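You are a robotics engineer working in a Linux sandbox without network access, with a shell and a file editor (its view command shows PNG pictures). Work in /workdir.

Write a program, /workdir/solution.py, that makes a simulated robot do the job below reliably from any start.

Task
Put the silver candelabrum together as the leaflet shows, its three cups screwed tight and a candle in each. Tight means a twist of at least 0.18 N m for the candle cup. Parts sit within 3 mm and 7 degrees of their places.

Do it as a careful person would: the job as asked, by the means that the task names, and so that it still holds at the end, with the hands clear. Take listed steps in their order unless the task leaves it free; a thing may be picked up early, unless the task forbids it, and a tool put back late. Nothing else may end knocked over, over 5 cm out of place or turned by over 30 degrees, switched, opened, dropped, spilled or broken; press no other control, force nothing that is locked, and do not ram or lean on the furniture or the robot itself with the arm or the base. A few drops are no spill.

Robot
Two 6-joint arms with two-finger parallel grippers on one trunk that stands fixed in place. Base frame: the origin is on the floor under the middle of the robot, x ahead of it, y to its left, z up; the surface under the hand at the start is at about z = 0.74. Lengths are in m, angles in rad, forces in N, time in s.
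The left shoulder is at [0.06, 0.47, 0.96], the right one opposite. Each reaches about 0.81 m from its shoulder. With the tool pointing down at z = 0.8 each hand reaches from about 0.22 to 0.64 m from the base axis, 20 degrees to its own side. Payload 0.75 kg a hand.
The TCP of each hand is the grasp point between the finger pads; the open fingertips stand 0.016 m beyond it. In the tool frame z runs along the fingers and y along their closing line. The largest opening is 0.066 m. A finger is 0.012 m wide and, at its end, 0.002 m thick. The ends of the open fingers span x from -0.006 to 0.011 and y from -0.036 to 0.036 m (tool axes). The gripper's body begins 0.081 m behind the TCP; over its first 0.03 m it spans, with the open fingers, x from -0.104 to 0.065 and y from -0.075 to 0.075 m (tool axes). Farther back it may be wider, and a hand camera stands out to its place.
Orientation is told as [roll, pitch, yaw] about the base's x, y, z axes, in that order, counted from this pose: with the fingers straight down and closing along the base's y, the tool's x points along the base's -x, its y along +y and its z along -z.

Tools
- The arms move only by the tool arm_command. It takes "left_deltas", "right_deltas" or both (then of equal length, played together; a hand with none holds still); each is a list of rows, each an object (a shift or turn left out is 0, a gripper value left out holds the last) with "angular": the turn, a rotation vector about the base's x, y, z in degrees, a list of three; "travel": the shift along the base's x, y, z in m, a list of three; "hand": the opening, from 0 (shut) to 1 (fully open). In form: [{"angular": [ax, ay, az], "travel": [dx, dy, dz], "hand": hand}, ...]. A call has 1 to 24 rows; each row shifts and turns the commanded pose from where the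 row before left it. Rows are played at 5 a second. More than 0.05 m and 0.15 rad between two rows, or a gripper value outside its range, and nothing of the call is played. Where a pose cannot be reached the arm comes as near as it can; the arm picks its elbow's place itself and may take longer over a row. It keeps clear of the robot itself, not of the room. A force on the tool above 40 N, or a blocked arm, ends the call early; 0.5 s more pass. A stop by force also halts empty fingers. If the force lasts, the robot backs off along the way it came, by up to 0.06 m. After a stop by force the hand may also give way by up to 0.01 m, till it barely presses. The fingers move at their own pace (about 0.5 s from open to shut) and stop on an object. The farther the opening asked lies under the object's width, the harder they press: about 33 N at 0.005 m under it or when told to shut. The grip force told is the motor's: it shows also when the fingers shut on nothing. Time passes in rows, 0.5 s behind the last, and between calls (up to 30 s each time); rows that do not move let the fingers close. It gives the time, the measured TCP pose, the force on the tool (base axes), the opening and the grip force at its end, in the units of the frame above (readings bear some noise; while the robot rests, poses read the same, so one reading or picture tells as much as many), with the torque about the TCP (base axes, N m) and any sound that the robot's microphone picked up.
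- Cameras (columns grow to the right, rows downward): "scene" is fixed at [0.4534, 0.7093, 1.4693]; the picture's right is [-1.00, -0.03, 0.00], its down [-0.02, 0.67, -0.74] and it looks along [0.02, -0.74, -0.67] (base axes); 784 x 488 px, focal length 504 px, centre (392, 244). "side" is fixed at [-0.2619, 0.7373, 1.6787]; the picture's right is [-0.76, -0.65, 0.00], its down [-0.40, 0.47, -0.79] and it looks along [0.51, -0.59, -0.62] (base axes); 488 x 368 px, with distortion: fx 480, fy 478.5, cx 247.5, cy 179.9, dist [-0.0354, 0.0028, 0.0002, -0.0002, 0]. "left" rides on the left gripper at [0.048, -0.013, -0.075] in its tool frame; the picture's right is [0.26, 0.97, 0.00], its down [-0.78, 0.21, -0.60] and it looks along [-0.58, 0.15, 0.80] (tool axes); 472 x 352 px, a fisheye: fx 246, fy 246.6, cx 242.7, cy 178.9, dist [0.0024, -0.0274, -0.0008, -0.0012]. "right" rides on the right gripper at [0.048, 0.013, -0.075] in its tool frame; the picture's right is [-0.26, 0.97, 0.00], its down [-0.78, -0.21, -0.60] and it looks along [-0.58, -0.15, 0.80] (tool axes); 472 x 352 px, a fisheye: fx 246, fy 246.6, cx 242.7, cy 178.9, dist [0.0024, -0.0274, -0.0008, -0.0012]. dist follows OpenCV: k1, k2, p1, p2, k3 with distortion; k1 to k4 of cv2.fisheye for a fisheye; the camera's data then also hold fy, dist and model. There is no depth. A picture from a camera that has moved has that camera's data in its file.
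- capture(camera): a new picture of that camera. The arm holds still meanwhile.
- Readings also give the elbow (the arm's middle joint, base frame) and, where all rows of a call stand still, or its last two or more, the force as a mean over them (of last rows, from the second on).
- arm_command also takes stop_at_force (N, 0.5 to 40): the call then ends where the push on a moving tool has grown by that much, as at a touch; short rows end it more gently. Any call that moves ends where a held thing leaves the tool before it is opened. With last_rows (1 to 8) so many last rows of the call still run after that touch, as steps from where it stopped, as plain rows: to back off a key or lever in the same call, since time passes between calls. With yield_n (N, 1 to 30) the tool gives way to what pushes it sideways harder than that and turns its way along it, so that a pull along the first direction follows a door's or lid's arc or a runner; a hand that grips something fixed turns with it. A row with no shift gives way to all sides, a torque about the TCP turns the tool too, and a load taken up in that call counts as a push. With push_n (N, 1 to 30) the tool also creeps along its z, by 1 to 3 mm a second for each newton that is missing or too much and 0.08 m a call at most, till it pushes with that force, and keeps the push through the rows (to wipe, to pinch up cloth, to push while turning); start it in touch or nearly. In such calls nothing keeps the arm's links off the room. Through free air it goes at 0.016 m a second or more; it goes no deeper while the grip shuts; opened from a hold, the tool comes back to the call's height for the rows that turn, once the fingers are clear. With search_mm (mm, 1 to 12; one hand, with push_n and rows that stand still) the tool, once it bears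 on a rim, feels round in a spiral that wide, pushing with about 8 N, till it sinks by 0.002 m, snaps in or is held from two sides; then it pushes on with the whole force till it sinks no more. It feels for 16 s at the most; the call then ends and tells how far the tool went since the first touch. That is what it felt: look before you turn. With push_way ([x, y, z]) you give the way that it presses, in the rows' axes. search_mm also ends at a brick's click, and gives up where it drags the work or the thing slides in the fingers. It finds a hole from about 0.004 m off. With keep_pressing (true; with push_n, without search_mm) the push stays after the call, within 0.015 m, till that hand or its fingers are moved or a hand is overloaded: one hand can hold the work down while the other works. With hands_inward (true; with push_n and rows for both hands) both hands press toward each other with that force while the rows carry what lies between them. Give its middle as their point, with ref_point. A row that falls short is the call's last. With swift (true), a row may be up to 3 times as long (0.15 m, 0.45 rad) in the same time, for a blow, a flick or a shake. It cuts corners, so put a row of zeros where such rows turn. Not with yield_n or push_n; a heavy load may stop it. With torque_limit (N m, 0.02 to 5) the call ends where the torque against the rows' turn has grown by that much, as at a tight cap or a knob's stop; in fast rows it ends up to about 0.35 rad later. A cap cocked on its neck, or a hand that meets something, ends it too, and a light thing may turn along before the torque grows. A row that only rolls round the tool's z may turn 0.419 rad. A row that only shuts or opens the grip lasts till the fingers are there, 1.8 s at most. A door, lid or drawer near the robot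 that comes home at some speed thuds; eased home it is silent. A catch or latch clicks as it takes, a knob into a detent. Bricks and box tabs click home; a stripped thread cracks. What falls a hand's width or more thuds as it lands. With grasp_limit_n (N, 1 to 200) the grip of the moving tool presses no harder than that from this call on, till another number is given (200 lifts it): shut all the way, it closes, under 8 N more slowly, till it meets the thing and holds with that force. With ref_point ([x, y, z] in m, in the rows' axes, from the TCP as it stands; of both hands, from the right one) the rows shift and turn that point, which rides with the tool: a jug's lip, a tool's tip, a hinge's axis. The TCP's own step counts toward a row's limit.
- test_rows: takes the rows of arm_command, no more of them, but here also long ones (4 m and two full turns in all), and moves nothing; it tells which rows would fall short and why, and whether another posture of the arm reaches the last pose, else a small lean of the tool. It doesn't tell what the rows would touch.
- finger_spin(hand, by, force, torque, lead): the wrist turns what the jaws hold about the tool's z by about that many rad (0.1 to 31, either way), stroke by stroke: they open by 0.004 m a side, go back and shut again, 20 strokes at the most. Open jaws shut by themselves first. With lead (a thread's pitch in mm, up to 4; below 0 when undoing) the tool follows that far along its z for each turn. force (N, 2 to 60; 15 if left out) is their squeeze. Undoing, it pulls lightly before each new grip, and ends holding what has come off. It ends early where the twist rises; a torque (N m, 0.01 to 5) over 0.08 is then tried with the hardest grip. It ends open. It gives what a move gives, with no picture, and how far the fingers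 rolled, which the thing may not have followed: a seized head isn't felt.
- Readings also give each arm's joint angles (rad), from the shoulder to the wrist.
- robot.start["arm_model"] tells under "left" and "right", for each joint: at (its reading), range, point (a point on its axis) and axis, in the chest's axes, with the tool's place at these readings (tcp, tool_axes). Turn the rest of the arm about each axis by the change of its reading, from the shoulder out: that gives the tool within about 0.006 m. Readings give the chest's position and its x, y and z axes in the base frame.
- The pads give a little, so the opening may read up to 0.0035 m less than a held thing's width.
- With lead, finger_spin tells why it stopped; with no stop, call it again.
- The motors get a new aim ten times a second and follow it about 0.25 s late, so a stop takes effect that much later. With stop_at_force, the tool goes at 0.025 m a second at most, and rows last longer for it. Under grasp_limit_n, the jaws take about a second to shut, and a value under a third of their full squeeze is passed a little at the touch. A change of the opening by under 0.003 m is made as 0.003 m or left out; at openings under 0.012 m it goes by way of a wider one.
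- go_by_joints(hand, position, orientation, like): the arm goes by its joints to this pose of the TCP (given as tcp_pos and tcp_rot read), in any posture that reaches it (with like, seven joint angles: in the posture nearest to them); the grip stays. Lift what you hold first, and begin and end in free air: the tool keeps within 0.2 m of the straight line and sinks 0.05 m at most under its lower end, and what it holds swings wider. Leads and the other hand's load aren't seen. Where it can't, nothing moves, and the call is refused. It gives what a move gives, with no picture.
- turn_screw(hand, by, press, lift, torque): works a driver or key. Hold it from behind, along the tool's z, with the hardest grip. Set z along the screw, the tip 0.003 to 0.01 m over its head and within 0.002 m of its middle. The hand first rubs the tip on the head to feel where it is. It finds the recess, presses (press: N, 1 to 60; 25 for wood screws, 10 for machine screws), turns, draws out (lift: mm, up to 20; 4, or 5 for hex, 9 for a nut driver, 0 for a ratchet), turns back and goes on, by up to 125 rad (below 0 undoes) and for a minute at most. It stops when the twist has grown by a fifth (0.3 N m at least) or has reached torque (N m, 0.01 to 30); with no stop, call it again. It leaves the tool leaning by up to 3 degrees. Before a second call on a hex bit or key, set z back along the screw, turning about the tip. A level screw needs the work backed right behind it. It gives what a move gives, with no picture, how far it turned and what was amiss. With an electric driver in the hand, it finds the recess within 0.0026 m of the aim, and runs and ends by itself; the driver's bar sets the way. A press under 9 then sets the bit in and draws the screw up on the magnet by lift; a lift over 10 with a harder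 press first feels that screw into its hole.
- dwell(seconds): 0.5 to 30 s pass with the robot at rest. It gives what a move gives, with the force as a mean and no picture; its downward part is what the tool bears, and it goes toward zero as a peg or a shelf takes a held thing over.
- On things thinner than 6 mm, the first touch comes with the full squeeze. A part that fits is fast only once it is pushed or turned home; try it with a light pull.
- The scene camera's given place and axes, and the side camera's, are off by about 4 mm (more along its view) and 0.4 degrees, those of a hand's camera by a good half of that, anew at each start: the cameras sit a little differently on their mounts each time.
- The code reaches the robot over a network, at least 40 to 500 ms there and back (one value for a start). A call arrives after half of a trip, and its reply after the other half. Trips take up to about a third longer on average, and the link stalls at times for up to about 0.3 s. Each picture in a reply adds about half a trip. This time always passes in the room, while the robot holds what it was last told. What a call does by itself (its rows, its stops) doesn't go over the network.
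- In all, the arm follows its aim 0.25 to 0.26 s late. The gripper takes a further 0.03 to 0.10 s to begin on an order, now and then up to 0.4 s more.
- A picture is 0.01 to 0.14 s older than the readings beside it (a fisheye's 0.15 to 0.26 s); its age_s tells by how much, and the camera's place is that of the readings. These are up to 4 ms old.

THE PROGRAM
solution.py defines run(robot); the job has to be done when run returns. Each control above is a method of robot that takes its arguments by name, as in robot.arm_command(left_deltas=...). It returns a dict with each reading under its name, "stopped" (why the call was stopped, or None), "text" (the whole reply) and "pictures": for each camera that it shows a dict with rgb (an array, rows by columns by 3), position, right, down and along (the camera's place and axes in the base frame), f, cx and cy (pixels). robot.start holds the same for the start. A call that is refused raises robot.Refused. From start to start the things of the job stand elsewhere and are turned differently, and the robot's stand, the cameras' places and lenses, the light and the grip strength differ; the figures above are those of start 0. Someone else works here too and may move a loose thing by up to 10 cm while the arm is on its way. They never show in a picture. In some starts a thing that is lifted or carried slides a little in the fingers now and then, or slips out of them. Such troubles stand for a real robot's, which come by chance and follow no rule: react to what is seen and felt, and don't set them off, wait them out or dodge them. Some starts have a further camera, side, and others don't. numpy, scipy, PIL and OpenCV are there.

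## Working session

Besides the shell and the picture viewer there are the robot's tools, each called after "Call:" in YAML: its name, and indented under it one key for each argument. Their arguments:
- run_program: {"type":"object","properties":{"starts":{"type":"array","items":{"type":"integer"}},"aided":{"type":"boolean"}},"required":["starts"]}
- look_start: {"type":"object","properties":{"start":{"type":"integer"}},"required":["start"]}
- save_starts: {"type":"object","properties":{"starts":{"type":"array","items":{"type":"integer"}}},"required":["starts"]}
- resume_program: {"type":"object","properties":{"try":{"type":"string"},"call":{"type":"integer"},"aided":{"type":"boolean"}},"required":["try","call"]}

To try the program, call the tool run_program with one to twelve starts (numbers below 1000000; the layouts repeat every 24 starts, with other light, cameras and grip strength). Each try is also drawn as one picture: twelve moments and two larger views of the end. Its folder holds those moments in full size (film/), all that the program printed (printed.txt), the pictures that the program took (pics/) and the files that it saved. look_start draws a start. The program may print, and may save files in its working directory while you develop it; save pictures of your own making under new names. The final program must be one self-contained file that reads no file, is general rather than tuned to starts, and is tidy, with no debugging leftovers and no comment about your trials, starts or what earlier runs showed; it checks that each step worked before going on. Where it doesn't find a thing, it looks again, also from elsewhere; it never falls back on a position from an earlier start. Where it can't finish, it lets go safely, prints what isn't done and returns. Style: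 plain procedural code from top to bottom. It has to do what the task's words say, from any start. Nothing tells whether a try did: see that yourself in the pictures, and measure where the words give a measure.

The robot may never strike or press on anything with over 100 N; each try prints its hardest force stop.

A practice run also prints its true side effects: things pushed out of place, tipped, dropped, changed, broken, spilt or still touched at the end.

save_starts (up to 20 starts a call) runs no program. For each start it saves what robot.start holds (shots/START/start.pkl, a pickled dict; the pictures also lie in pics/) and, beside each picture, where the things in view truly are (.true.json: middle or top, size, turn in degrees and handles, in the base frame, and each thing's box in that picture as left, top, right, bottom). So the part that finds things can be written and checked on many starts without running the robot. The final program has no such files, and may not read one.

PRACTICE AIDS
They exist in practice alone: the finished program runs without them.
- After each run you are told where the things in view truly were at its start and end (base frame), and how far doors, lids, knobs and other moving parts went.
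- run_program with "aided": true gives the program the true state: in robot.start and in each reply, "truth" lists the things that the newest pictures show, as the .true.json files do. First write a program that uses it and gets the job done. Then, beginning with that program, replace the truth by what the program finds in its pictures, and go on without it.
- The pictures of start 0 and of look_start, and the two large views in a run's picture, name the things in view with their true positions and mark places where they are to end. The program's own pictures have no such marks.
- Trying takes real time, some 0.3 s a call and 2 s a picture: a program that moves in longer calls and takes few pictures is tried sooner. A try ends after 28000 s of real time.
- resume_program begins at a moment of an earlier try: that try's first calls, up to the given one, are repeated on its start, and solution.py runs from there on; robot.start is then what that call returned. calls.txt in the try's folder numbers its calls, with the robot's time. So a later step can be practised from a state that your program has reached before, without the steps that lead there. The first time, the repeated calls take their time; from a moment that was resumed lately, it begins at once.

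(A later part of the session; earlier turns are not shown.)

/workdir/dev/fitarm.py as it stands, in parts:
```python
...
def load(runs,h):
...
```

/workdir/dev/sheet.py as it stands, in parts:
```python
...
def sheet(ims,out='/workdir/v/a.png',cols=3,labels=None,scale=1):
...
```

```bash
cd /workdir && cat dev/src/a_head.py dev/src/b_kin.py dev/src/c_move.py
```

```text
"""Put the silver candelabrum together with two soft arms, three cameras and no depth."""
import cv2
import numpy as np
from scipy import ndimage
from scipy.optimize import least_squares
from scipy.spatial.transform import Rotation

ARMS = ("left", "right")
TABLE = 0.74
UP = np.array([0.0, 0.0, 1.0])
state = {}


def unit(v):
    return v / (np.linalg.norm(v, axis=-1, keepdims=True) + 1e-12)


def turn(vector):
    return Rotation.from_rotvec(vector).as_matrix()


def turn_between(before, after):
    return Rotation.from_matrix(after @ before.T).as_rotvec()


def rot_y(a):
    c, s = np.cos(a), np.sin(a)
    return np.array([[c, 0, s], [0, 1, 0], [-s, 0, c]])


def rot_z(a):
    c, s = np.cos(a), np.sin(a)
    return np.array([[c, -s, 0], [s, c, 0], [0, 0, 1]])


def spot(xy, z):
    return np.array([xy[0], xy[1], z])


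def gap(a, b):
    return float(np.hypot(a[0] - b[0], a[1] - b[1]))


def other(arm):
    return "left" if arm == "right" else "right"


# ---------------------------------------------------------------- arm geometry

SHOULDER = {"left": np.array([0.06, 0.47, 0.96]), "right": np.array([0.06, -0.47, 0.96])}
UPPER_ARM = np.array([0.06, 0.0, 0.3])
FOREARM = 0.3
HAND = 0.1997
DOWN = np.diag([-1.0, 1.0, -1.0])
JOINT_LOW = np.array([-2.9, -1.6, 0.42, -2.95, 0.3, -2.95])
JOINT_HIGH = np.array([2.9, 1.17, 2.7, 2.95, 2.14, 2.95])
MOUNT = {"left": (np.array([0.0477, -0.01255, -0.0751]), turn([-0.5439, -0.4187, 1.2648])),
         "right": (np.array([0.0477, 0.01273, -0.0744]), turn([-0.4483, -0.5824, 1.7599]))}


def attitude(azimuth, lean=0.0, roll=0.0):
    """Fingers down, leaning toward an azimuth, then rolled about their own axis."""
    return rot_z(azimuth) @ rot_y(-lean) @ DOWN @ rot_z(roll)


def bearing(arm, p):
    return float(np.arctan2(p[1] - SHOULDER[arm][1], p[0] - SHOULDER[arm][0]))


def links(arm, q):
    """Elbow, wrist and the tool's axes at these joint angles."""
    upper = rot_z(q[0]) @ rot_y(q[1])
    fore = upper @ rot_y(q[2])
    elbow = SHOULDER[arm] + upper @ UPPER_ARM
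    return elbow, elbow + FOREARM * fore[:, 2], fore @ rot_z(q[3]) @ rot_y(q[4]) @ rot_z(q[5])


def forward(arm, q):
    _, wrist, axes = links(arm, q)
    return wrist + HAND * axes[:, 2], axes


def inverse(arm, p, axes):
    """Joint angles for a pose, elbow up; None if the wrist can't get there."""
    w = p - HAND * axes[:, 2] - SHOULDER[arm]
    upper, crank = np.linalg.norm(UPPER_ARM), np.arctan2(UPPER_ARM[0], UPPER_ARM[2])
    cosine = (w @ w - upper ** 2 - FOREARM ** 2) / (2 * upper * FOREARM)
    if cosine > 1:
        return None
    bend = np.arccos(cosine)
    yaw = np.arctan2(w[1], w[0])
    pitch = np.arctan2(np.hypot(w[0], w[1]), w[2]) - np.arctan2(FOREARM * np.sin(bend), upper + FOREARM * cosine)
    m = (rot_z(yaw) @ rot_y(pitch + bend)).T @ axes
    return np.array([yaw, pitch - crank, bend + crank, np.arctan2(m[1, 2], m[0, 2]),
                     np.arccos(np.clip(m[2, 2], -1, 1)), np.arctan2(m[2, 1], -m[2, 0])])


def true_pose(arm, q, error=None):
    """Where the tool really is. error: joint zeros (6), tilt (2) and shift (3) of the arm, camera mount (6)."""
    e = state["error"][arm] if error is None else error
    p, axes = forward(arm, q + e[:6])
    tilt = turn([e[6], e[7], 0.0])
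    return SHOULDER[arm] + e[8:11] + tilt @ (p - SHOULDER[arm]), tilt @ axes


def true_camera(arm, q, error=None):
    e = state["error"][arm] if error is None else error
    p, axes = true_pose(arm, q, e)
    return p + axes @ (MOUNT[arm][0] + e[14:17]), axes @ turn(e[11:14]) @ MOUNT[arm][1]


def joints_for(arm, p, axes, slack=0.0):
    """Joint readings at which the tool is really at this pose; None near a limit or a singular posture."""
    e = state["error"][arm]
    tilt = turn([e[6], e[7], 0.0])
    q = inverse(arm, SHOULDER[arm] + tilt.T @ (p - SHOULDER[arm] - e[8:11]), tilt.T @ axes)
    if q is None:
        return None
    q = q - e[:6]
    return q if (q > JOINT_LOW - slack).all() and (q < JOINT_HIGH + slack).all() else None


# ---------------------------------------------------------------- moving

STICTION = np.array([0.0028, 0.016, 0.007, 0.0022, 0.004, 0.0033])
OPEN = 0.066


def read_pose(arm):
    reply = state["reply"]
    return np.array(reply[arm + "_tcp_pos"]), Rotation.from_euler("xyz", reply[arm + "_tcp_rot"]).as_matrix() @ DOWN


def read_joints(arm):
    q = inverse(arm, *read_pose(arm))
    if q is None:
        sign = np.array([-1, 1, 1, -1, 1, -1]) if arm == "left" else 1
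        q = np.delete(state["reply"][arm + "_joint angles"], 2) * sign
    return q


def tool(arm):
    return true_pose(arm, read_joints(arm))


def opening(arm):
    return state["reply"][arm + "_grip_width"]


def droop(arm, q):
    """How far each joint comes to rest beyond its aim under the arm's weight."""
    elbow, wrist, axes = links(arm, q)
    out = np.array([np.cos(q[0]), np.sin(q[0]), 0.0])
    mass = wrist + 0.11 * axes[:, 2]
    load = 9.81 * np.array([0, (mass - SHOULDER[arm]) @ out, (mass - elbow) @ out, 0, 0, 0])
    return load * np.array([0, 0.0046, 0.0012, 0, 0, 0]) + state["bias"][arm]


def rows_along(arm, aims):
    poses = [state["aim"][arm]] + [forward(arm, q) for q in aims]
    return [{"travel": (b[0] - a[0]).tolist(), "angular": np.degrees(turn_between(a[1], b[1])).tolist()}
            for a, b in zip(poses, poses[1:])]


def command(arm, rows, **options):
    """Play rows and keep track of the commanded pose. Returns whether they all ran."""
    for first in range(0, len(rows), 24):
        batch = rows[first:first + 24]
        reply = state["reply"] = state["robot"].arm_command(**{arm + "_deltas": batch}, **options)
        short = any("out of reach" in key for key in reply)
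        note(arm, len(batch), options, reply["stopped"], [reply[k] for k in reply if "out of reach" in k]) if short or reply["stopped"] else None  # dev
        if reply["stopped"] or short:
            state["aim"][arm] = read_pose(arm)
            return False
        p, axes = state["aim"][arm]
        for row in batch:
            p = p + np.array(row.get("travel", (0, 0, 0)))
            axes = turn(np.radians(row.get("angular", (0, 0, 0)))) @ axes
        state["aim"][arm] = p, axes
    return True


def follow(arm, path, width=None, rest=0, learn=True, **options):
    """Go through these joint readings, aiming ahead of each joint by its stiction."""
    start = read_joints(arm)
    steps = np.diff([start] + list(path), axis=0)
    lead = np.zeros(6)
    aims = []
    for q, step in zip(path, steps):
        lead = np.where(np.abs(step) > 2e-4, np.sign(step), lead)
        aims.append(q - droop(arm, q) + STICTION * lead)
    rows = []
    for row in rows_along(arm, aims):
        parts = int(max(np.linalg.norm(row["travel"]) / 0.0495, np.linalg.norm(row["angular"]) / 8.5)) + 1
        rows += [{key: [v / parts for v in row[key]] for key in row} for _ in range(parts)]
    rows += [{} for _ in range(rest)]
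    if width is not None:
        rows[0]["hand"] = min(width / OPEN, 1.0)
    done = command(arm, rows, **options)
    if done and learn:
        moved = np.abs(path[-1] - start) > 0.01
        state["bias"][arm] += 0.5 * moved * np.clip(read_joints(arm) - path[-1], -0.02, 0.02)
    return done


def eased(count):
    """Fractions of a move that start and end gently."""
    speed = np.minimum(np.minimum(np.arange(count) + 0.6, count - np.arange(count) - 0.4), 2.0)
    return np.cumsum(speed) / speed.sum()


def joint_line(arm, start, goal, pace=0.036):
    count = 1
    while True:
        path = [start + (goal - start) * f for f in eased(count)]
        poses = [forward(arm, q) for q in [start] + path]
        excess = max(max(np.linalg.norm(b[0] - a[0]) / pace, np.linalg.norm(turn_between(a[1], b[1])) / (3.3 * pace))
                     for a, b in zip(poses, poses[1:]))
        if excess <= 1:
            return path
        count = max(count + 1, int(count * excess * 0.8))


def straight_line(arm, start, goal, pace=0.02):
    """Joint readings along a straight line between two true poses; None if the arm can't follow it."""
    shift, spin = goal[0] - start[0], turn_between(start[1], goal[1])
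    count = int(max(np.linalg.norm(shift) / pace, np.linalg.norm(spin) / 0.08)) + 2
    path = [joints_for(arm, start[0] + f * shift, turn(f * spin) @ start[1], 0.04) for f in eased(count)]
    if any(q is None for q in path) or np.abs(np.diff(path, axis=0)).max() > 0.5:
        return None
    return path


def glide(arm, p, axes, pace=0.02, **options):
    path = straight_line(arm, tool(arm), (p, axes), pace)
    return path is not None and follow(arm, path, **options)


def settle(arm, p, axes, tolerance=0.0006, tries=6):
    """Nudge the joints until the tool reads within tolerance of the pose."""
    goal = joints_for(arm, p, axes, 0.04)
    if goal is None:
        return False
    for _ in range(tries):
        here, here_axes = tool(arm)
        miss = (p - here) * [1, 1, 0.5]
        if np.linalg.norm(miss) < tolerance and np.linalg.norm(turn_between(here_axes, axes)) < 0.02:
            return True
        now = read_joints(arm)
        step = goal - now
        offset = inverse(arm, *state["aim"][arm]) + droop(arm, now) - now
        lead = np.where(offset * step > 0, np.maximum(np.abs(offset), 0.6 * STICTION), 0.8 * STICTION) * np.sign(step)
        wanted = np.abs(step) > [0.0004, 0.001, 0.001, 0.0012, 0.0012, 0.005]
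        aim = np.where(wanted, goal + lead, now + offset) - droop(arm, now)
        if not command(arm, rows_along(arm, [aim])):
            return False
    return False


def set_fingers(arm, width, force=None):
    options = {} if force is None else {"grasp_limit_n": force}
    command(arm, [{"hand": min(width / OPEN, 1.0)}, {}], **options)
    return opening(arm)


def take_over(arm):
    """Give the arm an absolute aim, since the commanded pose can't be read."""
    q = read_joints(arm)
    p, axes = forward(arm, q - droop(arm, q))
    angles = Rotation.from_matrix(axes @ DOWN).as_euler("xyz")
    state["reply"] = state["robot"].go_by_joints(hand=arm, position=p.tolist(), orientation=angles.tolist(),
                                                 like=state["reply"][arm + "_joint angles"])
    state["aim"][arm] = p, axes
```

```bash
cd /workdir && cat dev/src/dev_log.py dev/e5.py; cat dev/vis.py dev/sheet.py
```

```text
import pickle, time, sys, traceback
np.set_printoptions(precision=4, suppress=True, linewidth=200)
LOG = []
def note(*a):
    if "out" not in state: state["out"] = open("out.txt", "w")
    print("%6.1f" % state["reply"].get("t", 0), *a, file=state["out"], flush=True)
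def mm(v): return np.round(np.asarray(v) * 1000, 1)
def snap(cam, tag=""):
    x = state["robot"].capture(camera=cam)
    LOG.append(dict(cam=cam, tag=tag, pic=x["pictures"][cam], truth=x.get("truth"), r={k: v for k, v in state["reply"].items() if k not in ("pictures", "truth", "text")}))
    return x
def truth(name, cam="scene"):
    return [t for t in snap(cam, "truth")["truth"] if name in t["name"]]
def extra():
    return [l for l in state["reply"]["text"].split("\n") if not l.startswith(("left_", "right_", "chest", "t:")) and "allow a turn" not in l]
def dump(): pickle.dump(LOG, open("log.pkl", "wb"))
def begin(robot, s):
    cal = pickle.load(open("/workdir/dev/cal.pkl", "rb"))
    state.update(robot=robot, reply=robot.start, error={h: cal[s, h] for h in ARMS}, bias={h: np.zeros(6) for h in ARMS}, aim={})
    for h in ARMS:
        a = read_pose(h)[0]; take_over(h); note("take_over", h, mm(read_pose(h)[0] - a), extra())
def swing(h, p, axes, **kw):
    q = joints_for(h, np.array(p), axes); assert q is not None, (h, p)
    return follow(h, joint_line(h, read_joints(h), q), **kw)
def home(h): swing(h, SHOULDER[h] + [0.25, 0, 0.06], DOWN)
def report(h, p, axes, tag=""):
    a, b = tool(h); note(tag, h, "miss", mm(a - p), np.degrees(turn_between(axes, b)).round(1), "F", state["reply"][h + "_contact_force"], "w", opening(h), state["reply"][h + "_finger_force"])
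def run(robot):
    try: main(robot)
    except Exception: note(traceback.format_exc()); print("CRASH")
    dump()

PAD = np.array([0.003, 0, 0.008])
def pick(h, xy, z, axes, width, force=25):
    p = spot(xy, z) - axes @ PAD
    swing(h, spot(p, 0.95), axes, width=width)
    glide(h, p + UP * 0.05, axes); report(h, p + UP * 0.05, axes, "above"); t = state["reply"]["t"]
    note("settled", settle(h, p + UP * 0.05, axes), state["reply"]["t"] - t); report(h, p + UP * 0.05, axes, "above")
    glide(h, p, axes, 0.008); report(h, p, axes, "at"); t = state["reply"]["t"]
    note("settled", settle(h, p, axes), state["reply"]["t"] - t); report(h, p, axes, "at"); snap(h, "at")
    set_fingers(h, 0, force); report(h, p, axes, "shut"); snap(h, "shut")
    return p
def main(robot):
    begin(robot, 9)
    for h in ARMS: home(h)
    h = "right"; F = np.array([.335, -.169]); A = attitude(bearing(h, F))
    p = pick(h, F, 0.89, A, 0.03, 200)
    for k in range(1, 6): glide(h, p + UP * 0.008 * k, A, 0.004, learn=False, rest=2); report(h, p + UP * 0.008 * k, A, "lift"); note(state["reply"].get("right_mean force"))
    note(truth("foot"))
    F2 = np.array([.37, -.105]); p2 = spot(F2, 0.89) - A @ PAD
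    glide(h, p2 + UP * .04, A, 0.01, learn=False); report(h, p2 + UP * .04, A, "carried")
    glide(h, p2, A, 0.004, learn=False, rest=2); report(h, p2, A, "down"); settle(h, p2, A); report(h, p2, A, "down")
    set_fingers(h, 0.04); glide(h, p2 + UP * .07, A); T = truth("foot"); note(T); F = np.array(T[0]["centre"][:2])
    swing(h, [0.33, -0.25, 0.93], attitude(np.radians(75), np.radians(45)))
    h = "left"
    for name, xy, gz, w, az, seat in [("collar", (.322, .359), .010, .055, 45, .767), ("stem", (.355, .291), .022, .06, -110, .783), ("knop", (.488, .149), .0105, .05, -37, .831)]:
        A = attitude(np.radians(az), np.radians(35))
        if name == "knop": A = attitude(np.radians(10), np.radians(35))
        p = pick(h, xy, TABLE + gz, A, w)
        glide(h, spot(p, 0.95), A); report(h, spot(p, 0.95), A, "lifted"); snap(h, "lifted")
        B = attitude(bearing(h, F), np.radians(35)); t = spot(F, 0.9035 + gz) - B @ PAD
        swing(h, t + UP * .04, B); glide(h, t + UP * .004, B, 0.008); settle(h, t + UP * .004, B); report(h, t + UP * .004, B, "over"); snap(h, "over"); snap("right", "over")
        command(h, [{}, {}], push_n=6, search_mm=4, push_way=[0, 0, -1]); note(extra(), state["reply"]["stopped"]); report(h, t, B, "searched"); snap(h, "searched"); snap("right", "searched")
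        state["aim"][h] = read_pose(h)
        e = spot(F, seat + gz + 0.002) - B @ PAD
        glide(h, e, B, 0.008, learn=False); report(h, e, B, "lowered"); snap(h, "lowered")
        set_fingers(h, w); glide(h, e - B[:, 2] * 0.04, B); glide(h, spot(e - B[:, 2] * 0.04, 0.95), B); take_over(h)
        note([t for t in snap("scene")["truth"] if name in t["name"] or "foot" in t["name"]])
    home(h)
import numpy as np, cv2
from scipy.spatial.transform import Rotation as Rot
def camera(p):
    R=np.array([p['right'],p['down'],p['along']],float).T
    u,_,vt=np.linalg.svd(R)
    return dict(o=np.array(p['position'],float),R=u@vt,f=p['f'],fy=p.get('fy',p['f']),cx=p['cx'],cy=p['cy'],dist=np.array(p.get('dist',[0,0,0,0,0]),float),fish=p.get('model')=='fisheye',img=p['rgb'].astype(np.float32))
def project(c,P):
    X=(np.asarray(P)-c['o'])@c['R']; x,y,z=X[...,0],X[...,1],X[...,2]; k=c['dist']
    if c['fish']:
        r=np.hypot(x,y)+1e-12; t=np.minimum(np.arctan2(r,z),1.5); t2=t*t
        s=t*(1+t2*(k[0]+t2*(k[1]+t2*(k[2]+t2*k[3]))))/r; a,b=x*s,y*s
    else:
        z=np.maximum(z,1e-3); x,y=x/z,y/z; r2=np.minimum(x*x+y*y,2); s=1+r2*(k[0]+r2*(k[1]+r2*k[4]))
        a=x*s+2*k[2]*x*y+k[3]*(r2+2*x*x); b=y*s+k[2]*(r2+2*y*y)+2*k[3]*x*y
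    return np.stack([c['f']*a+c['cx'],c['fy']*b+c['cy']],-1)
def sample(img,uv):
    sh=uv.shape[:-1]; m=uv.reshape(-1,2).astype(np.float32); n=len(m); pad=(-n)%1000
    m=np.concatenate([m,np.zeros((pad,2),np.float32)]).reshape(-1,1000,2)
    o=cv2.remap(img,m[...,0],m[...,1],cv2.INTER_LINEAR,borderMode=cv2.BORDER_REPLICATE)
    return o.reshape(-1,*img.shape[2:])[:n].reshape(*sh,*img.shape[2:])
def moved(c,x):
    d=dict(c); d['R']=Rot.from_rotvec(x[:3]).as_matrix()@c['R']; d['o']=c['o']+x[3:6]; return d
def ring(c,r,n=32):
    a=np.arange(n)*2*np.pi/n; u=np.stack([np.cos(a),np.sin(a),0*a],1); return c+r*u, np.stack([-np.sin(a),np.cos(a),0*a],1)
def edges(c,P,T,w):
    uv=project(c,P); t=project(c,P+1e-4*T)-uv; t/=np.linalg.norm(t,axis=1,keepdims=True)+1e-12; n=np.stack([t[:,1],-t[:,0]],1)
    s=np.arange(-w-1,w+1.01,0.25); I=sample(c['img'],uv[:,None]+s[None,:,None]*n[:,None])
    g=np.linalg.norm(I[:,6:]-I[:,:-6],axis=2); s=s[3:-3]
    k=np.argmax(g*np.exp(-0.5*(s/(w+.5))**2),1); i=np.arange(len(P))
    wt=np.maximum(g-0.6*g[i,k][:,None],0)*(np.abs(s[None]-s[k][:,None])<1.6)
    off=(wt*s).sum(1)/(wt.sum(1)+1e-9)
    return uv+off[:,None]*n,n,g[i,k]
def draw(c,P,scale=3,col=(255,0,255),base=None):
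    im=cv2.resize(c['img'].astype(np.uint8),None,fx=scale,fy=scale,interpolation=cv2.INTER_CUBIC) if base is None else base
    for u in project(c,P):
        x,y=np.round((u+.5)*scale-.5).astype(int)
        if 0<=x<im.shape[1] and 0<=y<im.shape[0]: cv2.circle(im,(int(x),int(y)),1 if scale>2 else 0,col,-1)
    return im
import sys,pickle,numpy as np
from PIL import Image, ImageDraw
def sheet(ims,out='/workdir/v/a.png',cols=3,labels=None,scale=1):
    ims=[Image.fromarray(i) if isinstance(i,np.ndarray) else i for i in ims]
    if scale!=1: ims=[i.resize((int(i.width*scale),int(i.height*scale)),Image.LANCZOS) for i in ims]
    w=max(i.width for i in ims);h=max(i.height for i in ims)
    W=Image.new('RGB',(w*cols,h*((len(ims)+cols-1)//cols)))
    for k,i in enumerate(ims):
        W.paste(i,((k%cols)*w,(k//cols)*h))
        if labels: ImageDraw.Draw(W).text(((k%cols)*w+3,(k//cols)*h+3),str(labels[k]),fill='yellow')
    W.save(out)
```

Call:
run_program:
  starts: [9]
  aided: true

```text
start 9: the program ran to its end; ended at 232 s after 145 calls; force stops 0; side effects: none; picture: runs/008_start9/film.png
truly, at the start (base frame, m): candelabrum foot middle [0.335, -0.169, 0.822], turned -11.0 degrees; reel collar middle [0.322, 0.359, 0.748], turned 144.0 degrees; fluted stem middle [0.355, 0.291, 0.764], turned -178.0 degrees; gilt knop middle [0.488, 0.149, 0.749], turned 62.0 degrees; silver branch middle [0.51, 0.423, 0.753], turned 153.0 degrees; plain riser middle [0.552, 0.241, 0.753], turned -69.0 degrees; drip pan middle [0.321, -0.33, 0.745], turned 173.0 degrees; gilt nozzle middle [0.459, -0.025, 0.751], turned 25.0 degrees; red candle middle [0.457, -0.275, 0.779], turned -109.0 degrees; drip pan middle [0.325, 0.171, 0.745], turned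 40.0 degrees; gilt nozzle middle [0.384, -0.002, 0.751], turned 57.0 degrees; red candle middle [0.549, -0.016, 0.779], turned 132.0 degrees; drip pan middle [0.588, -0.32, 0.745], turned 113.0 degrees; gilt nozzle middle [0.656, -0.229, 0.751], turned 91.0 degrees; red candle middle [0.593, 0.145, 0.779], turned 178.0 degrees; candle cup middle [0.59, 0.063, 0.758], turned 171.0 degrees
truly, at the end (base frame, m): candelabrum foot middle [0.367, -0.11, 0.822], turned -13.0 degrees; reel collar middle [0.367, -0.109, 0.774], turned 44.0 degrees; fluted stem middle [0.367, -0.109, 0.806], turned -133.0 degrees; gilt knop middle [0.367, -0.109, 0.839], turned -12.0 degrees; silver branch middle [0.51, 0.423, 0.753], turned 153.0 degrees; plain riser middle [0.552, 0.241, 0.753], turned -69.0 degrees; drip pan middle [0.321, -0.33, 0.745], turned 173.0 degrees; gilt nozzle middle [0.459, -0.025, 0.751], turned 25.0 degrees; red candle middle [0.457, -0.275, 0.779], turned -109.0 degrees; drip pan middle [0.325, 0.171, 0.745], turned 40.0 degrees; gilt nozzle middle [0.384, -0.002, 0.751], turned 57.0 degrees; red candle middle [0.549, -0.016, 0.779], turned 132.0 degrees; drip pan middle [0.588, -0.32, 0.745], turned 113.0 degrees; gilt nozzle middle [0.656, -0.229, 0.751], turned 91.0 degrees; red candle middle [0.593, 0.145, 0.779], turned 178.0 degrees; candle cup middle [0.59, 0.063, 0.758], turned 171.0 degrees
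```

```bash
cd /workdir && cat runs/008_start9/out.txt | cut -c1-600
```

```text
   0.9 take_over left [-0.8  1.2 -0.1] []
   1.8 take_over right [-0.1 -0.1  0. ] []
  13.3 above right miss [ 1.3 -0.4 -0.3] [0.2 0.  0.1] F [-3.2, -4.5, 1.0] w 0.03 0.0
  17.1 settled True 3.8000000000000007
  17.1 above right miss [ 0.3  0.2 -0.5] [0.  0.  0.3] F [8.6, 8.4, 0.9] w 0.03 0.0
  19.5 at right miss [ 0.8 -0.4 -1.3] [ 0.1  0.1 -0. ] F [0.6, 1.7, 4.1] w 0.03 0.1
  25.3 settled False 5.800000000000001
  25.3 at right miss [ 0.1 -0.6 -0.1] [-0.   0.  -0.1] F [3.9, 4.8, -2.8] w 0.03 0.0
  27.0 shut right miss [-0.3 -0.7 -0.1] [-0.   0.1 -0. ] F [7.8, 8.0, 0.1] w 0.0052 21.3
  29.4 lift right miss [-1.7 -2.6 -6. ] [-0.8  0.7  0.1] F [-2.6, -3.1, -12.6] w 0.005 20.7
  29.4 [-3.07, -3.51, -12.09]
  31.5 lift right miss [ -2.2  -3.  -11.3] [-1.   1.1 -0.1] F [0.0, -0.7, -14.0] w 0.005 20.5
  31.5 [-0.6, -0.55, -14.26]
  33.9 lift right miss [ -1.9  -2.9 -14.2] [-1.5  1.3  0. ] F [0.7, 1.0, -16.6] w 0.005 20.8
  33.9 [0.6, 0.01, -15.58]
  36.4 lift right miss [ -2.1  -3.1 -12.7] [-1.3  1.3  0.1] F [4.9, 4.1, -12.3] w 0.005 20.6
  36.4 [3.19, 3.01, -13.12]
  39.0 lift right miss [ -2.2  -3.  -14.6] [-1.6  1.5  0.1] F [0.7, 0.5, -17.1] w 0.005 20.8
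  39.0 [0.47, 0.19, -15.86]
  39.0 [{'name': 'candelabrum foot', 'centre': [0.331, -0.173, 0.848], 'size': [0.124, 0.124, 0.164], 'yaw': -11.0, 'tilt': 2, 'foot_top_z': [0.763, 0.932]}]
  42.0 carried right miss [-0.5 -3.7 -9.9] [-0.8  0.9 -0.1] F [-9.9, -12.4, -10.9] w 0.005 21.0
  44.9 down right miss [-0.8 -3.2  0.6] [-1.1  0.7 -0. ] F [-1.0, -2.3, 15.6] w 0.005 21.0
  50.9 down right miss [-0.4  0.4  1.8] [-0.1 -0.2 -0. ] F [-1.7, 0.4, 19.4] w 0.005 20.3
  54.0 [{'name': 'candelabrum foot', 'centre': [0.366, -0.108, 0.822], 'size': [0.124, 0.124, 0.164], 'yaw': -13.0, 'tilt': 0, 'foot_top_z': [0.74, 0.903]}]
  63.8 above left miss [-1.5 -0.3  0.8] [-0.1  0.3 -0.1] F [1.8, -1.7, 4.2] w 0.055 0.1
  64.8 settled True 1.0
  64.8 above left miss [ 0.5 -0.1 -0.7] [ 0.2 -0.3 -0. ] F [-2.9, 2.1, 4.0] w 0.055 0.1
  67.1 at left miss [-0.6  0.5 -0.3] [ 0.2 -0.  -0.2] F [-8.1, 3.7, 11.1] w 0.0543 0.0
  71.1 settled True 4.0
  71.1 at left miss [-0.4  0.2  0.5] [ 0.4  0.2 -0.4] F [4.5, -4.5, -5.6] w 0.055 0.1
  72.8 shut left miss [-0.4  0.4  0.6] [ 0.4  0.2 -0.5] F [2.3, -1.6, 0.3] w 0.035 21.1
  76.2 lifted left miss [-2.   0.2 -1.3] [-0.1 -0.3  0.1] F [0.1, 0.2, -6.6] w 0.035 21.2
  89.0 over left miss [ 0.1 -0.5  1.3] [ 0.1 -0.2 -0.2] F [-1.3, 2.4, -4.3] w 0.0346 21.0
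 102.5 [] None
 102.5 searched left miss [  0.9  -3.9 -43.2] [-2.7 -1.6 -0.7] F [-0.3, -0.8, 3.3] w 0.0346 21.3
 106.7 lowered left miss [ 1.8 -4.6 11.7] [-1.1 -0.8 -0.1] F [-7.0, 12.5, 4.0] w 0.0346 21.4
 113.1 [{'name': 'candelabrum foot', 'centre': [0.366, -0.109, 0.822], 'size': [0.124, 0.124, 0.164], 'yaw': -13.0, 'tilt': 0, 'foot_top_z': [0.74, 0.903]}, {'name': 'reel collar', 'centre': [0.366, -0.109, 0.774], 'size': [0.037, 0.035, 0.016], 'yaw': 44.0, 'tilt': 0, 'foot_top_z': [0.766, 0.782]}]
 119.8 above left miss [-0.1 -0.6 -1.1] [-0.   0.2  0. ] F [3.1, -0.6, 4.0] w 0.0596 0.1
 122.8 settled True 3.0
 122.8 above left miss [-0.3  0.1  0.2] [-0.  -0.2 -0.4] F [6.8, -2.0, -5.5] w 0.0596 0.1
 125.2 at left miss [-0.9 -1.5 -0.4] [-0.5  0.1 -0.4] F [-5.2, 1.3, 3.7] w 0.0596 0.1
 127.1 settled True 1.8999999999999915
 127.1 at left miss [ 0.3 -0.   0.3] [-0.   0.1  0. ] F [4.5, -1.9, -6.9] w 0.0596 0.0
 128.8 shut left miss [-1.2  1.3  0.3] [ 0.3  0.2 -0.1] F [5.6, 0.6, -0.6] w 0.0379 21.2
 132.0 lifted left miss [-0.1  0.7 -1.2] [ 0.3  0.1 -0. ] F [-0.8, 0.1, -6.0] w 0.0379 21.3
 144.3 over left miss [-1.2  1.1 -4.2] [ 0.4 -0.  -0.2] F [2.0, -4.3, -4.0] w 0.0378 20.5
 157.8 [] None
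 157.8 searched left miss [ -0.8  -0.5 -52. ] [-2.  -1.  -0.3] F [2.2, -1.6, 3.8] w 0.0377 20.6
 161.4 lowered left miss [ 0.6 -1.8  7.9] [-0.6 -0.2  0. ] F [-5.1, 9.9, 3.1] w 0.0377 20.1
 167.7 [{'name': 'candelabrum foot', 'centre': [0.367, -0.11, 0.822], 'size': [0.124, 0.124, 0.164], 'yaw': -13.0, 'tilt': 0, 'foot_top_z': [0.74, 0.903]}, {'name': 'fluted stem', 'centre': [0.367, -0.109, 0.806], 'size': [0.04, 0.038, 0.048], 'yaw': -133.0, 'tilt': 0, 'foot_top_z': [0.782, 0.83]}]
 173.8 above left miss [-1.3  0.   2.9] [-0.5  0.  -0.4] F [2.3, -2.5, 3.6] w 0.0496 0.0
 179.8 settled False 6.0
 179.8 above left miss [ 1.  -0.8  1. ] [-0.2 -0.3  0.1] F [6.8, -7.7, -3.7] w 0.0496 0.0
 182.2 at left miss [-0.5  0.5  0.7] [-0.2  0.2  0.1] F [-7.0, 6.7, 4.5] w 0.0496 0.0
 187.9 settled False 5.700000000000017
 187.9 at left miss [ 0.8 -0.3  0.1] [-0.1  0.1  0. ] F [-4.4, 4.1, 8.6] w 0.0503 1.3
 189.7 shut left miss [ 1.  -0.1  0.3] [-0.4  0.1  0.6] F [-2.1, 3.3, 5.7] w 0.0325 21.4
 193.0 lifted left miss [-1.1  1.2 -6.7] [0.4 0.2 0.2] F [-0.1, 0.3, -6.4] w 0.0323 20.9
 204.5 over left miss [0.6 0.6 1.2] [0.  0.1 0.3] F [-0.8, -0.4, -4.5] w 0.0323 21.6
 218.0 [] None
 218.0 searched left miss [  0.4  -2.5 -42.4] [-3.  -1.4 -0.1] F [-0.2, -0.7, 3.3] w 0.0323 20.7
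 220.6 lowered left miss [ 1.  -3.3 10.8] [-0.9 -0.4 -0.4] F [-7.1, 10.5, 0.7] w 0.0323 21.6
 226.4 [{'name': 'candelabrum foot', 'centre': [0.367, -0.11, 0.822], 'size': [0.124, 0.124, 0.164], 'yaw': -13.0, 'tilt': 0, 'foot_top_z': [0.74, 0.903]}, {'name': 'gilt knop', 'centre': [0.367, -0.109, 0.839], 'size': [0.033, 0.032, 0.018], 'yaw': -12.0, 'tilt': 0, 'foot_top_z': [0.83, 0.848]}]
```

View /workdir/runs/008_start9/film.png

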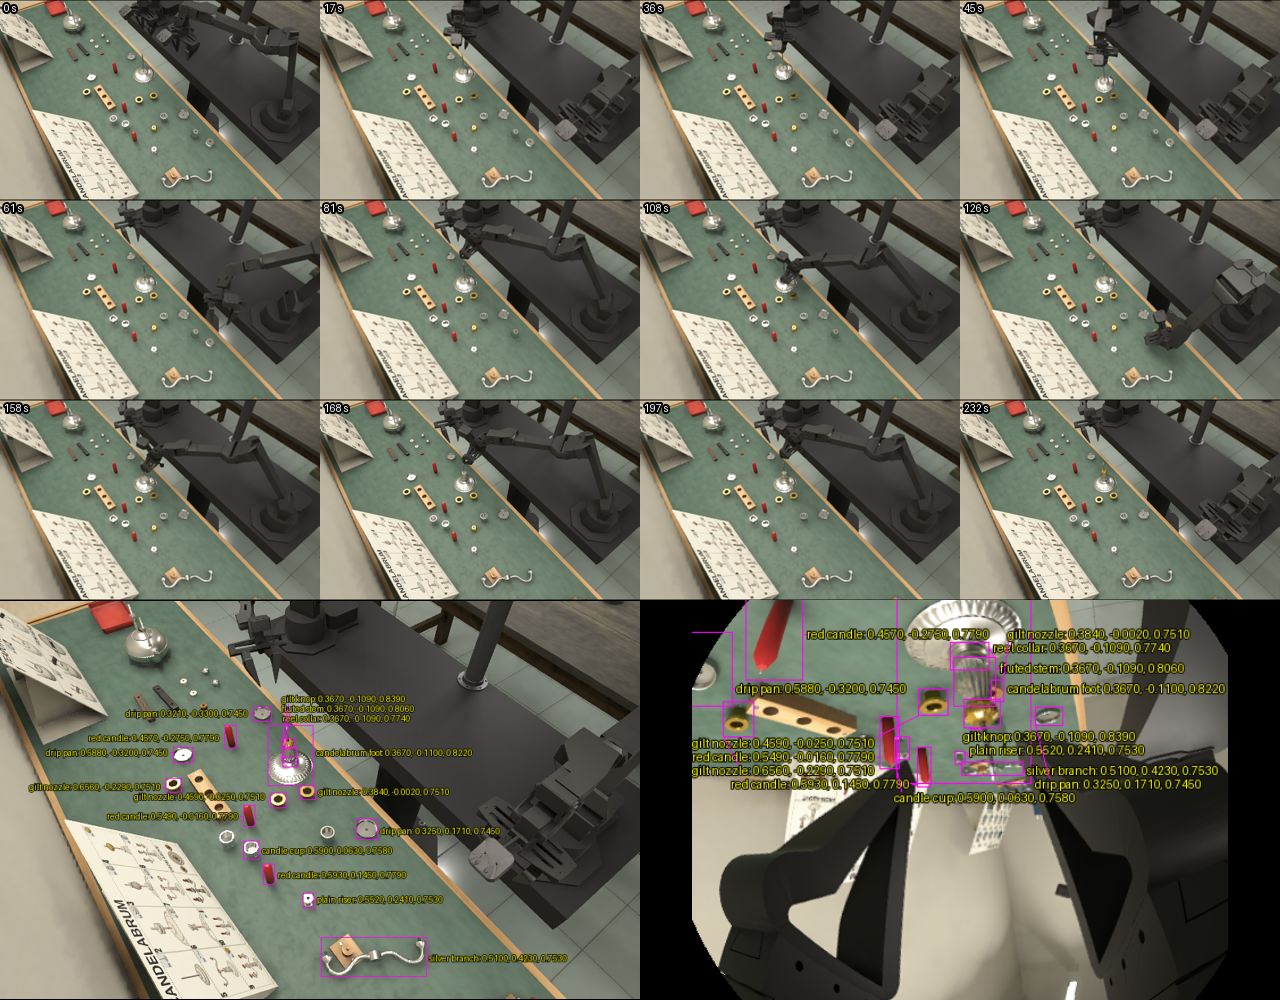

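```bash
cd /workdir && cat > dev/show.py <<'EOF'
import sys,pickle
sys.path.insert(0,'/workdir/dev')
from sheet import sheet
L=pickle.load(open(sys.argv[1]+'/log.pkl','rb'))
if len(sys.argv)==2:
    print([(i,l['cam'],l['tag']) for i,l in enumerate(L)])
else:
    idx=[int(a) for a in sys.argv[2].split(',')]
    sheet([L[i]['pic']['rgb'] for i in idx],cols=int(sys.argv[3]) if len(sys.argv)>3 else 3,labels=[f"{i} {L[i]['cam']} {L[i]['tag']}" for i in idx],scale=float(sys.argv[4]) if len(sys.argv)>4 else 1)
EOF
python3 dev/show.py runs/008_start9
```

```text
[(0, 'right', 'at'), (1, 'right', 'shut'), (2, 'scene', 'truth'), (3, 'scene', 'truth'), (4, 'left', 'at'), (5, 'left', 'shut'), (6, 'left', 'lifted'), (7, 'left', 'over'), (8, 'right', 'over'), (9, 'left', 'searched'), (10, 'right', 'searched'), (11, 'left', 'lowered'), (12, 'scene', ''), (13, 'left', 'at'), (14, 'left', 'shut'), (15, 'left', 'lifted'), (16, 'left', 'over'), (17, 'right', 'over'), (18, 'left', 'searched'), (19, 'right', 'searched'), (20, 'left', 'lowered'), (21, 'scene', ''), (22, 'left', 'at'), (23, 'left', 'shut'), (24, 'left', 'lifted'), (25, 'left', 'over'), (26, 'right', 'over'), (27, 'left', 'searched'), (28, 'right', 'searched'), (29, 'left', 'lowered'), (30, 'scene', '')]
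```

```bash
cd /workdir && python3 dev/show.py runs/008_start9 4,6,7,8,13,16,22,25,26 3
```

```text
(no output)
```

View /workdir/v/a.png

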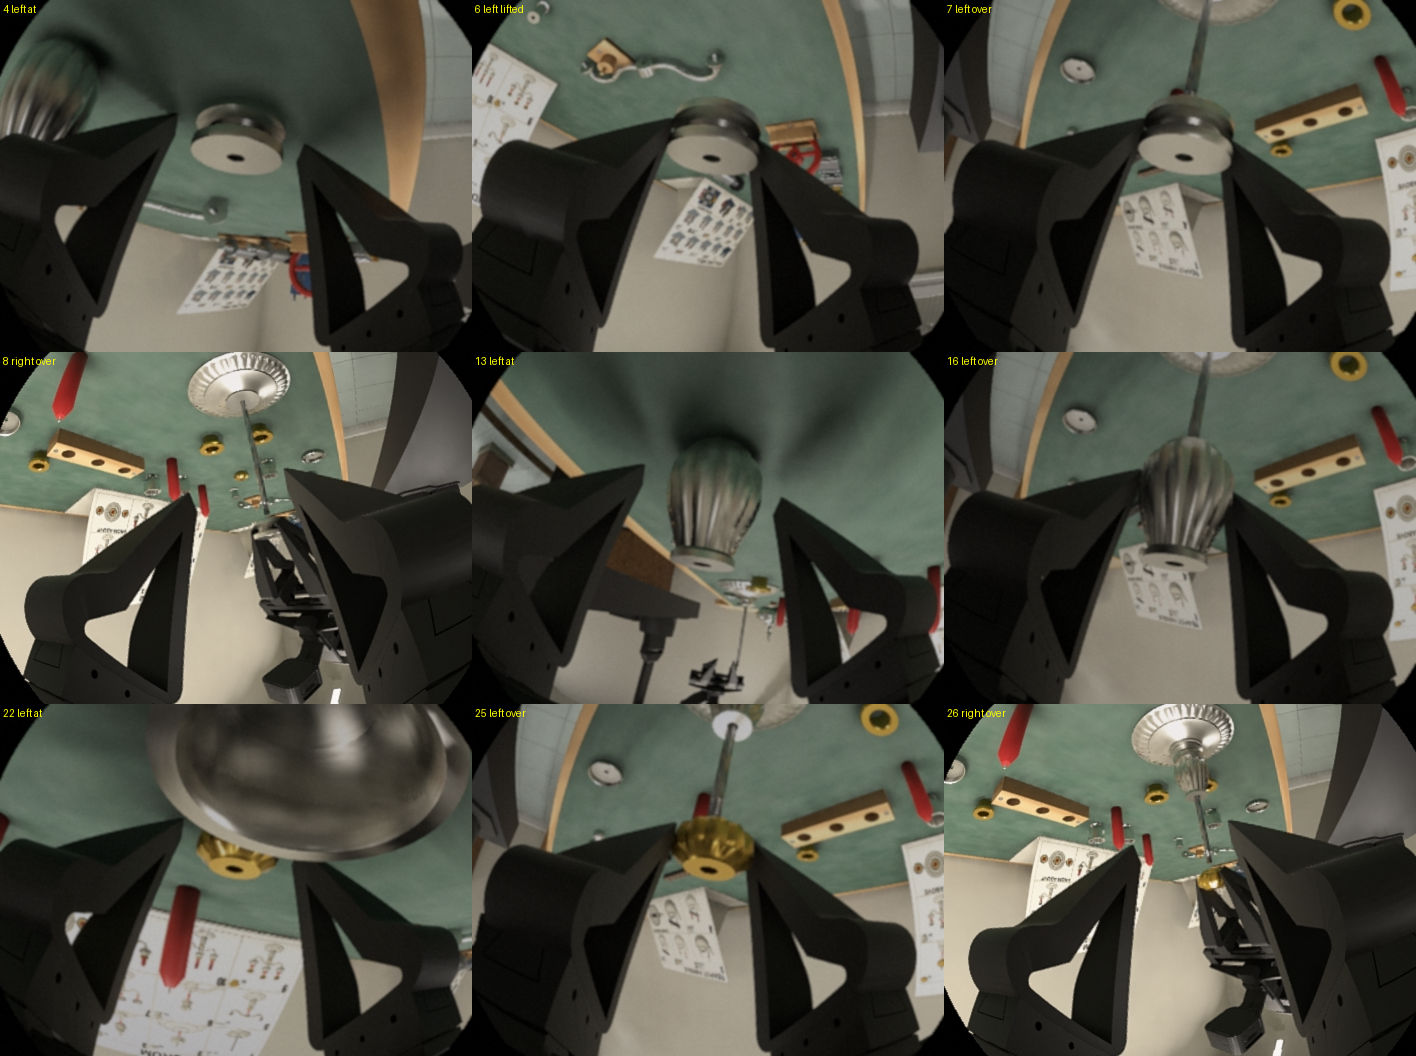

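```bash
cd /workdir && python3 dev/show.py runs/007_start9; python3 dev/show.py runs/005_start9; python3 - <<'EOF'
import json
for s in range(24):
    T=json.load(open(f'/workdir/shots/{s}/pics/000_scene.true.json'))
    if s==0: print(json.dumps(T)[:900])
EOF
```

```text
[(0, 'left', 'collar_top'), (1, 'left', 'collar_30'), (2, 'left', 'collar_50'), (3, 'left', 'stem_top'), (4, 'left', 'stem_30'), (5, 'left', 'stem_50'), (6, 'left', 'knop_top'), (7, 'left', 'knop_30'), (8, 'left', 'riser_top'), (9, 'left', 'riser_30'), (10, 'left', 'riser_50'), (11, 'left', 'hub_top'), (12, 'left', 'hub_30'), (13, 'left', 'hub_50'), (14, 'left', 'end_top'), (15, 'left', 'end_30'), (16, 'left', 'end_50'), (17, 'left', 'end2_top'), (18, 'left', 'end2_30'), (19, 'left', 'end2_50'), (20, 'left', 'cup_top'), (21, 'left', 'cup_30'), (22, 'right', 'pan_top'), (23, 'right', 'pan_30'), (24, 'right', 'pan_50'), (25, 'right', 'nozzle_top'), (26, 'right', 'nozzle_30'), (27, 'right', 'candle_top'), (28, 'right', 'candle_30'), (29, 'right', 'candle_50'), (30, 'right', 'rod_top'), (31, 'right', 'rod_30'), (32, 'right', 'rod_50'), (33, 'right', 'foot'), (34, 'right', 'grip0'), (35, 'scene', 'grip0'), (36, 'left', 'own0'), (37, 'right', 'grip1'), (38, 'scene', 'grip1'), (39, 'left', 'own1'), (40, 'right', 'grip2'), (41, 'scene', 'grip2'), (42, 'left', 'own2'), (43, 'right', 'grip3'), (44, 'scene', 'grip3'), (45, 'left', 'own3'), (46, 'right', 'grip4'), (47, 'scene', 'grip4'), (48, 'left', 'own4')]
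{"time_s": 0.0, "things": [{"name": "candelabrum foot", "centre": [0.458, -0.026, 0.822], "size": [0.124, 0.124, 0.164], "yaw": 48.0, "tilt": 0, "foot_top_z": [0.74, 0.903], "box": [371, 202, 431, 287]}, {"name": "reel collar", "centre": [0.467, 0.201, 0.748], "size": [0.037, 0.035, 0.016], "yaw": -30.0, "tilt": 0, "foot_top_z": [0.74, 0.756], "box": [383, 344, 404, 366]}, {"name": "fluted stem", "centre": [0.399, 0.108, 0.764], "size": [0.04, 0.038, 0.048], "yaw": -119.0, "tilt": 0, "foot_top_z": [0.74, 0.788], "box": [421, 295, 442, 323]}, {"name": "gilt knop", "centre": [0.617, 0.115, 0.749], "size": [0.033, 0.032, 0.018], "yaw": 125.0, "tilt": 0, "foot_top_z": [0.74, 0.758], "box": [304, 306, 322, 322]}, {"name": "silver branch", "centre": [0.533, 0.323, 0.753], "size": [0.224, 0.025, 0.051], "yaw": 5.0, "tilt": 90, "foot_top_z": [0.74, 0.765], "box": [275, 400, 420, 438]}, {"name": Traceback (most recent call last):
  File "/workdir/dev/show.py", line 6, in <module>
    print([(i,l['cam'],l['tag']) for i,l in enumerate(L)])
                       ~^^^^^^^
KeyError: 'tag'
```

```bash
cd /workdir && python3 dev/show.py runs/007_start9 11,12,13,14,15,16,20,21,22,23,25,26 3
```

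```text
Traceback (most recent call last):
  File "/workdir/dev/show.py", line 9, in <module>
    sheet([L[i]['pic']['rgb'] for i in idx],cols=int(sys.argv[3]) if len(sys.argv)>3 else 3,labels=[f"{i} {L[i]['cam']} {L[i]['tag']}" for i in idx],scale=float(sys.argv[4]) if len(sys.argv)>4 else 1)
           ~~~~^^^^^^^
KeyError: 'pic'
```

View /workdir/v/a.png

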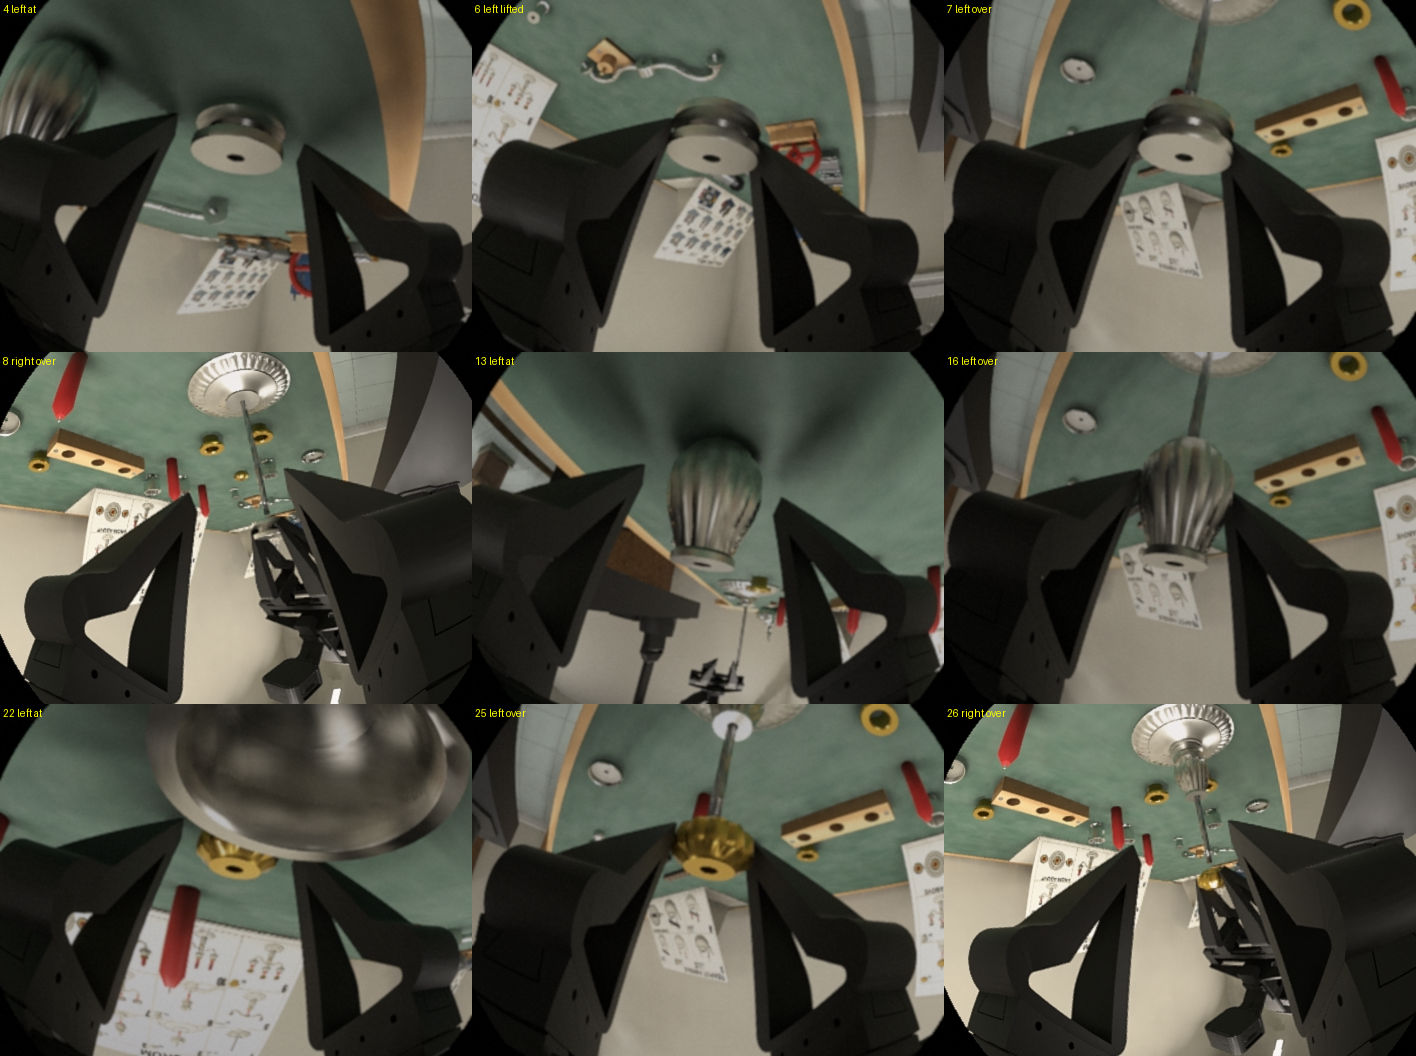

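```bash
cd /workdir && python3 - <<'EOF'
import pickle
for r in ('007_start9','005_start9','004_start9','006_start9'):
    L=pickle.load(open(f'runs/{r}/log.pkl','rb'))
    print(r,len(L),{k:(type(v).__name__, list(v)[:6] if isinstance(v,dict) else '') for k,v in L[3].items()})
EOF
```

```text
007_start9 114 {'cam': ('NoneType', ''), 'h': ('str', ''), 'q': ('ndarray', ''), 'r': ('dict', ['stopped', 't', 'left_tcp_pos', 'left_tcp_rot', 'left_contact_force', 'left_mean force'])}
005_start9 49 {'cam': ('str', ''), 'tag': ('str', ''), 'pic': ('dict', ['position', 'right', 'down', 'along', 'f', 'cx']), 'truth': ('list', ''), 'r': ('dict', ['stopped', 'text', 't', 'left_tcp_pos', 'left_tcp_rot', 'left_contact_force']), 'cmd': ('dict', ['left', 'right'])}
004_start9 53 {'cam': ('str', ''), 'pic': ('dict', ['position', 'right', 'down', 'along', 'f', 'cx']), 'truth': ('list', ''), 'r': ('dict', ['stopped', 'text', 't', 'left_tcp_pos', 'left_tcp_rot', 'left_contact_force']), 'cmd': ('dict', ['left', 'right'])}
006_start9 236 {'cam': ('NoneType', ''), 'h': ('str', ''), 'q': ('ndarray', ''), 'r': ('dict', ['stopped', 't', 'left_tcp_pos', 'left_tcp_rot', 'left_contact_force', 'left_mean force'])}
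```

```bash
cd /workdir && python3 dev/show.py runs/005_start9 11,12,13,14,15,16,20,21,22,23,25,26 3
```

```text
(no output)
```

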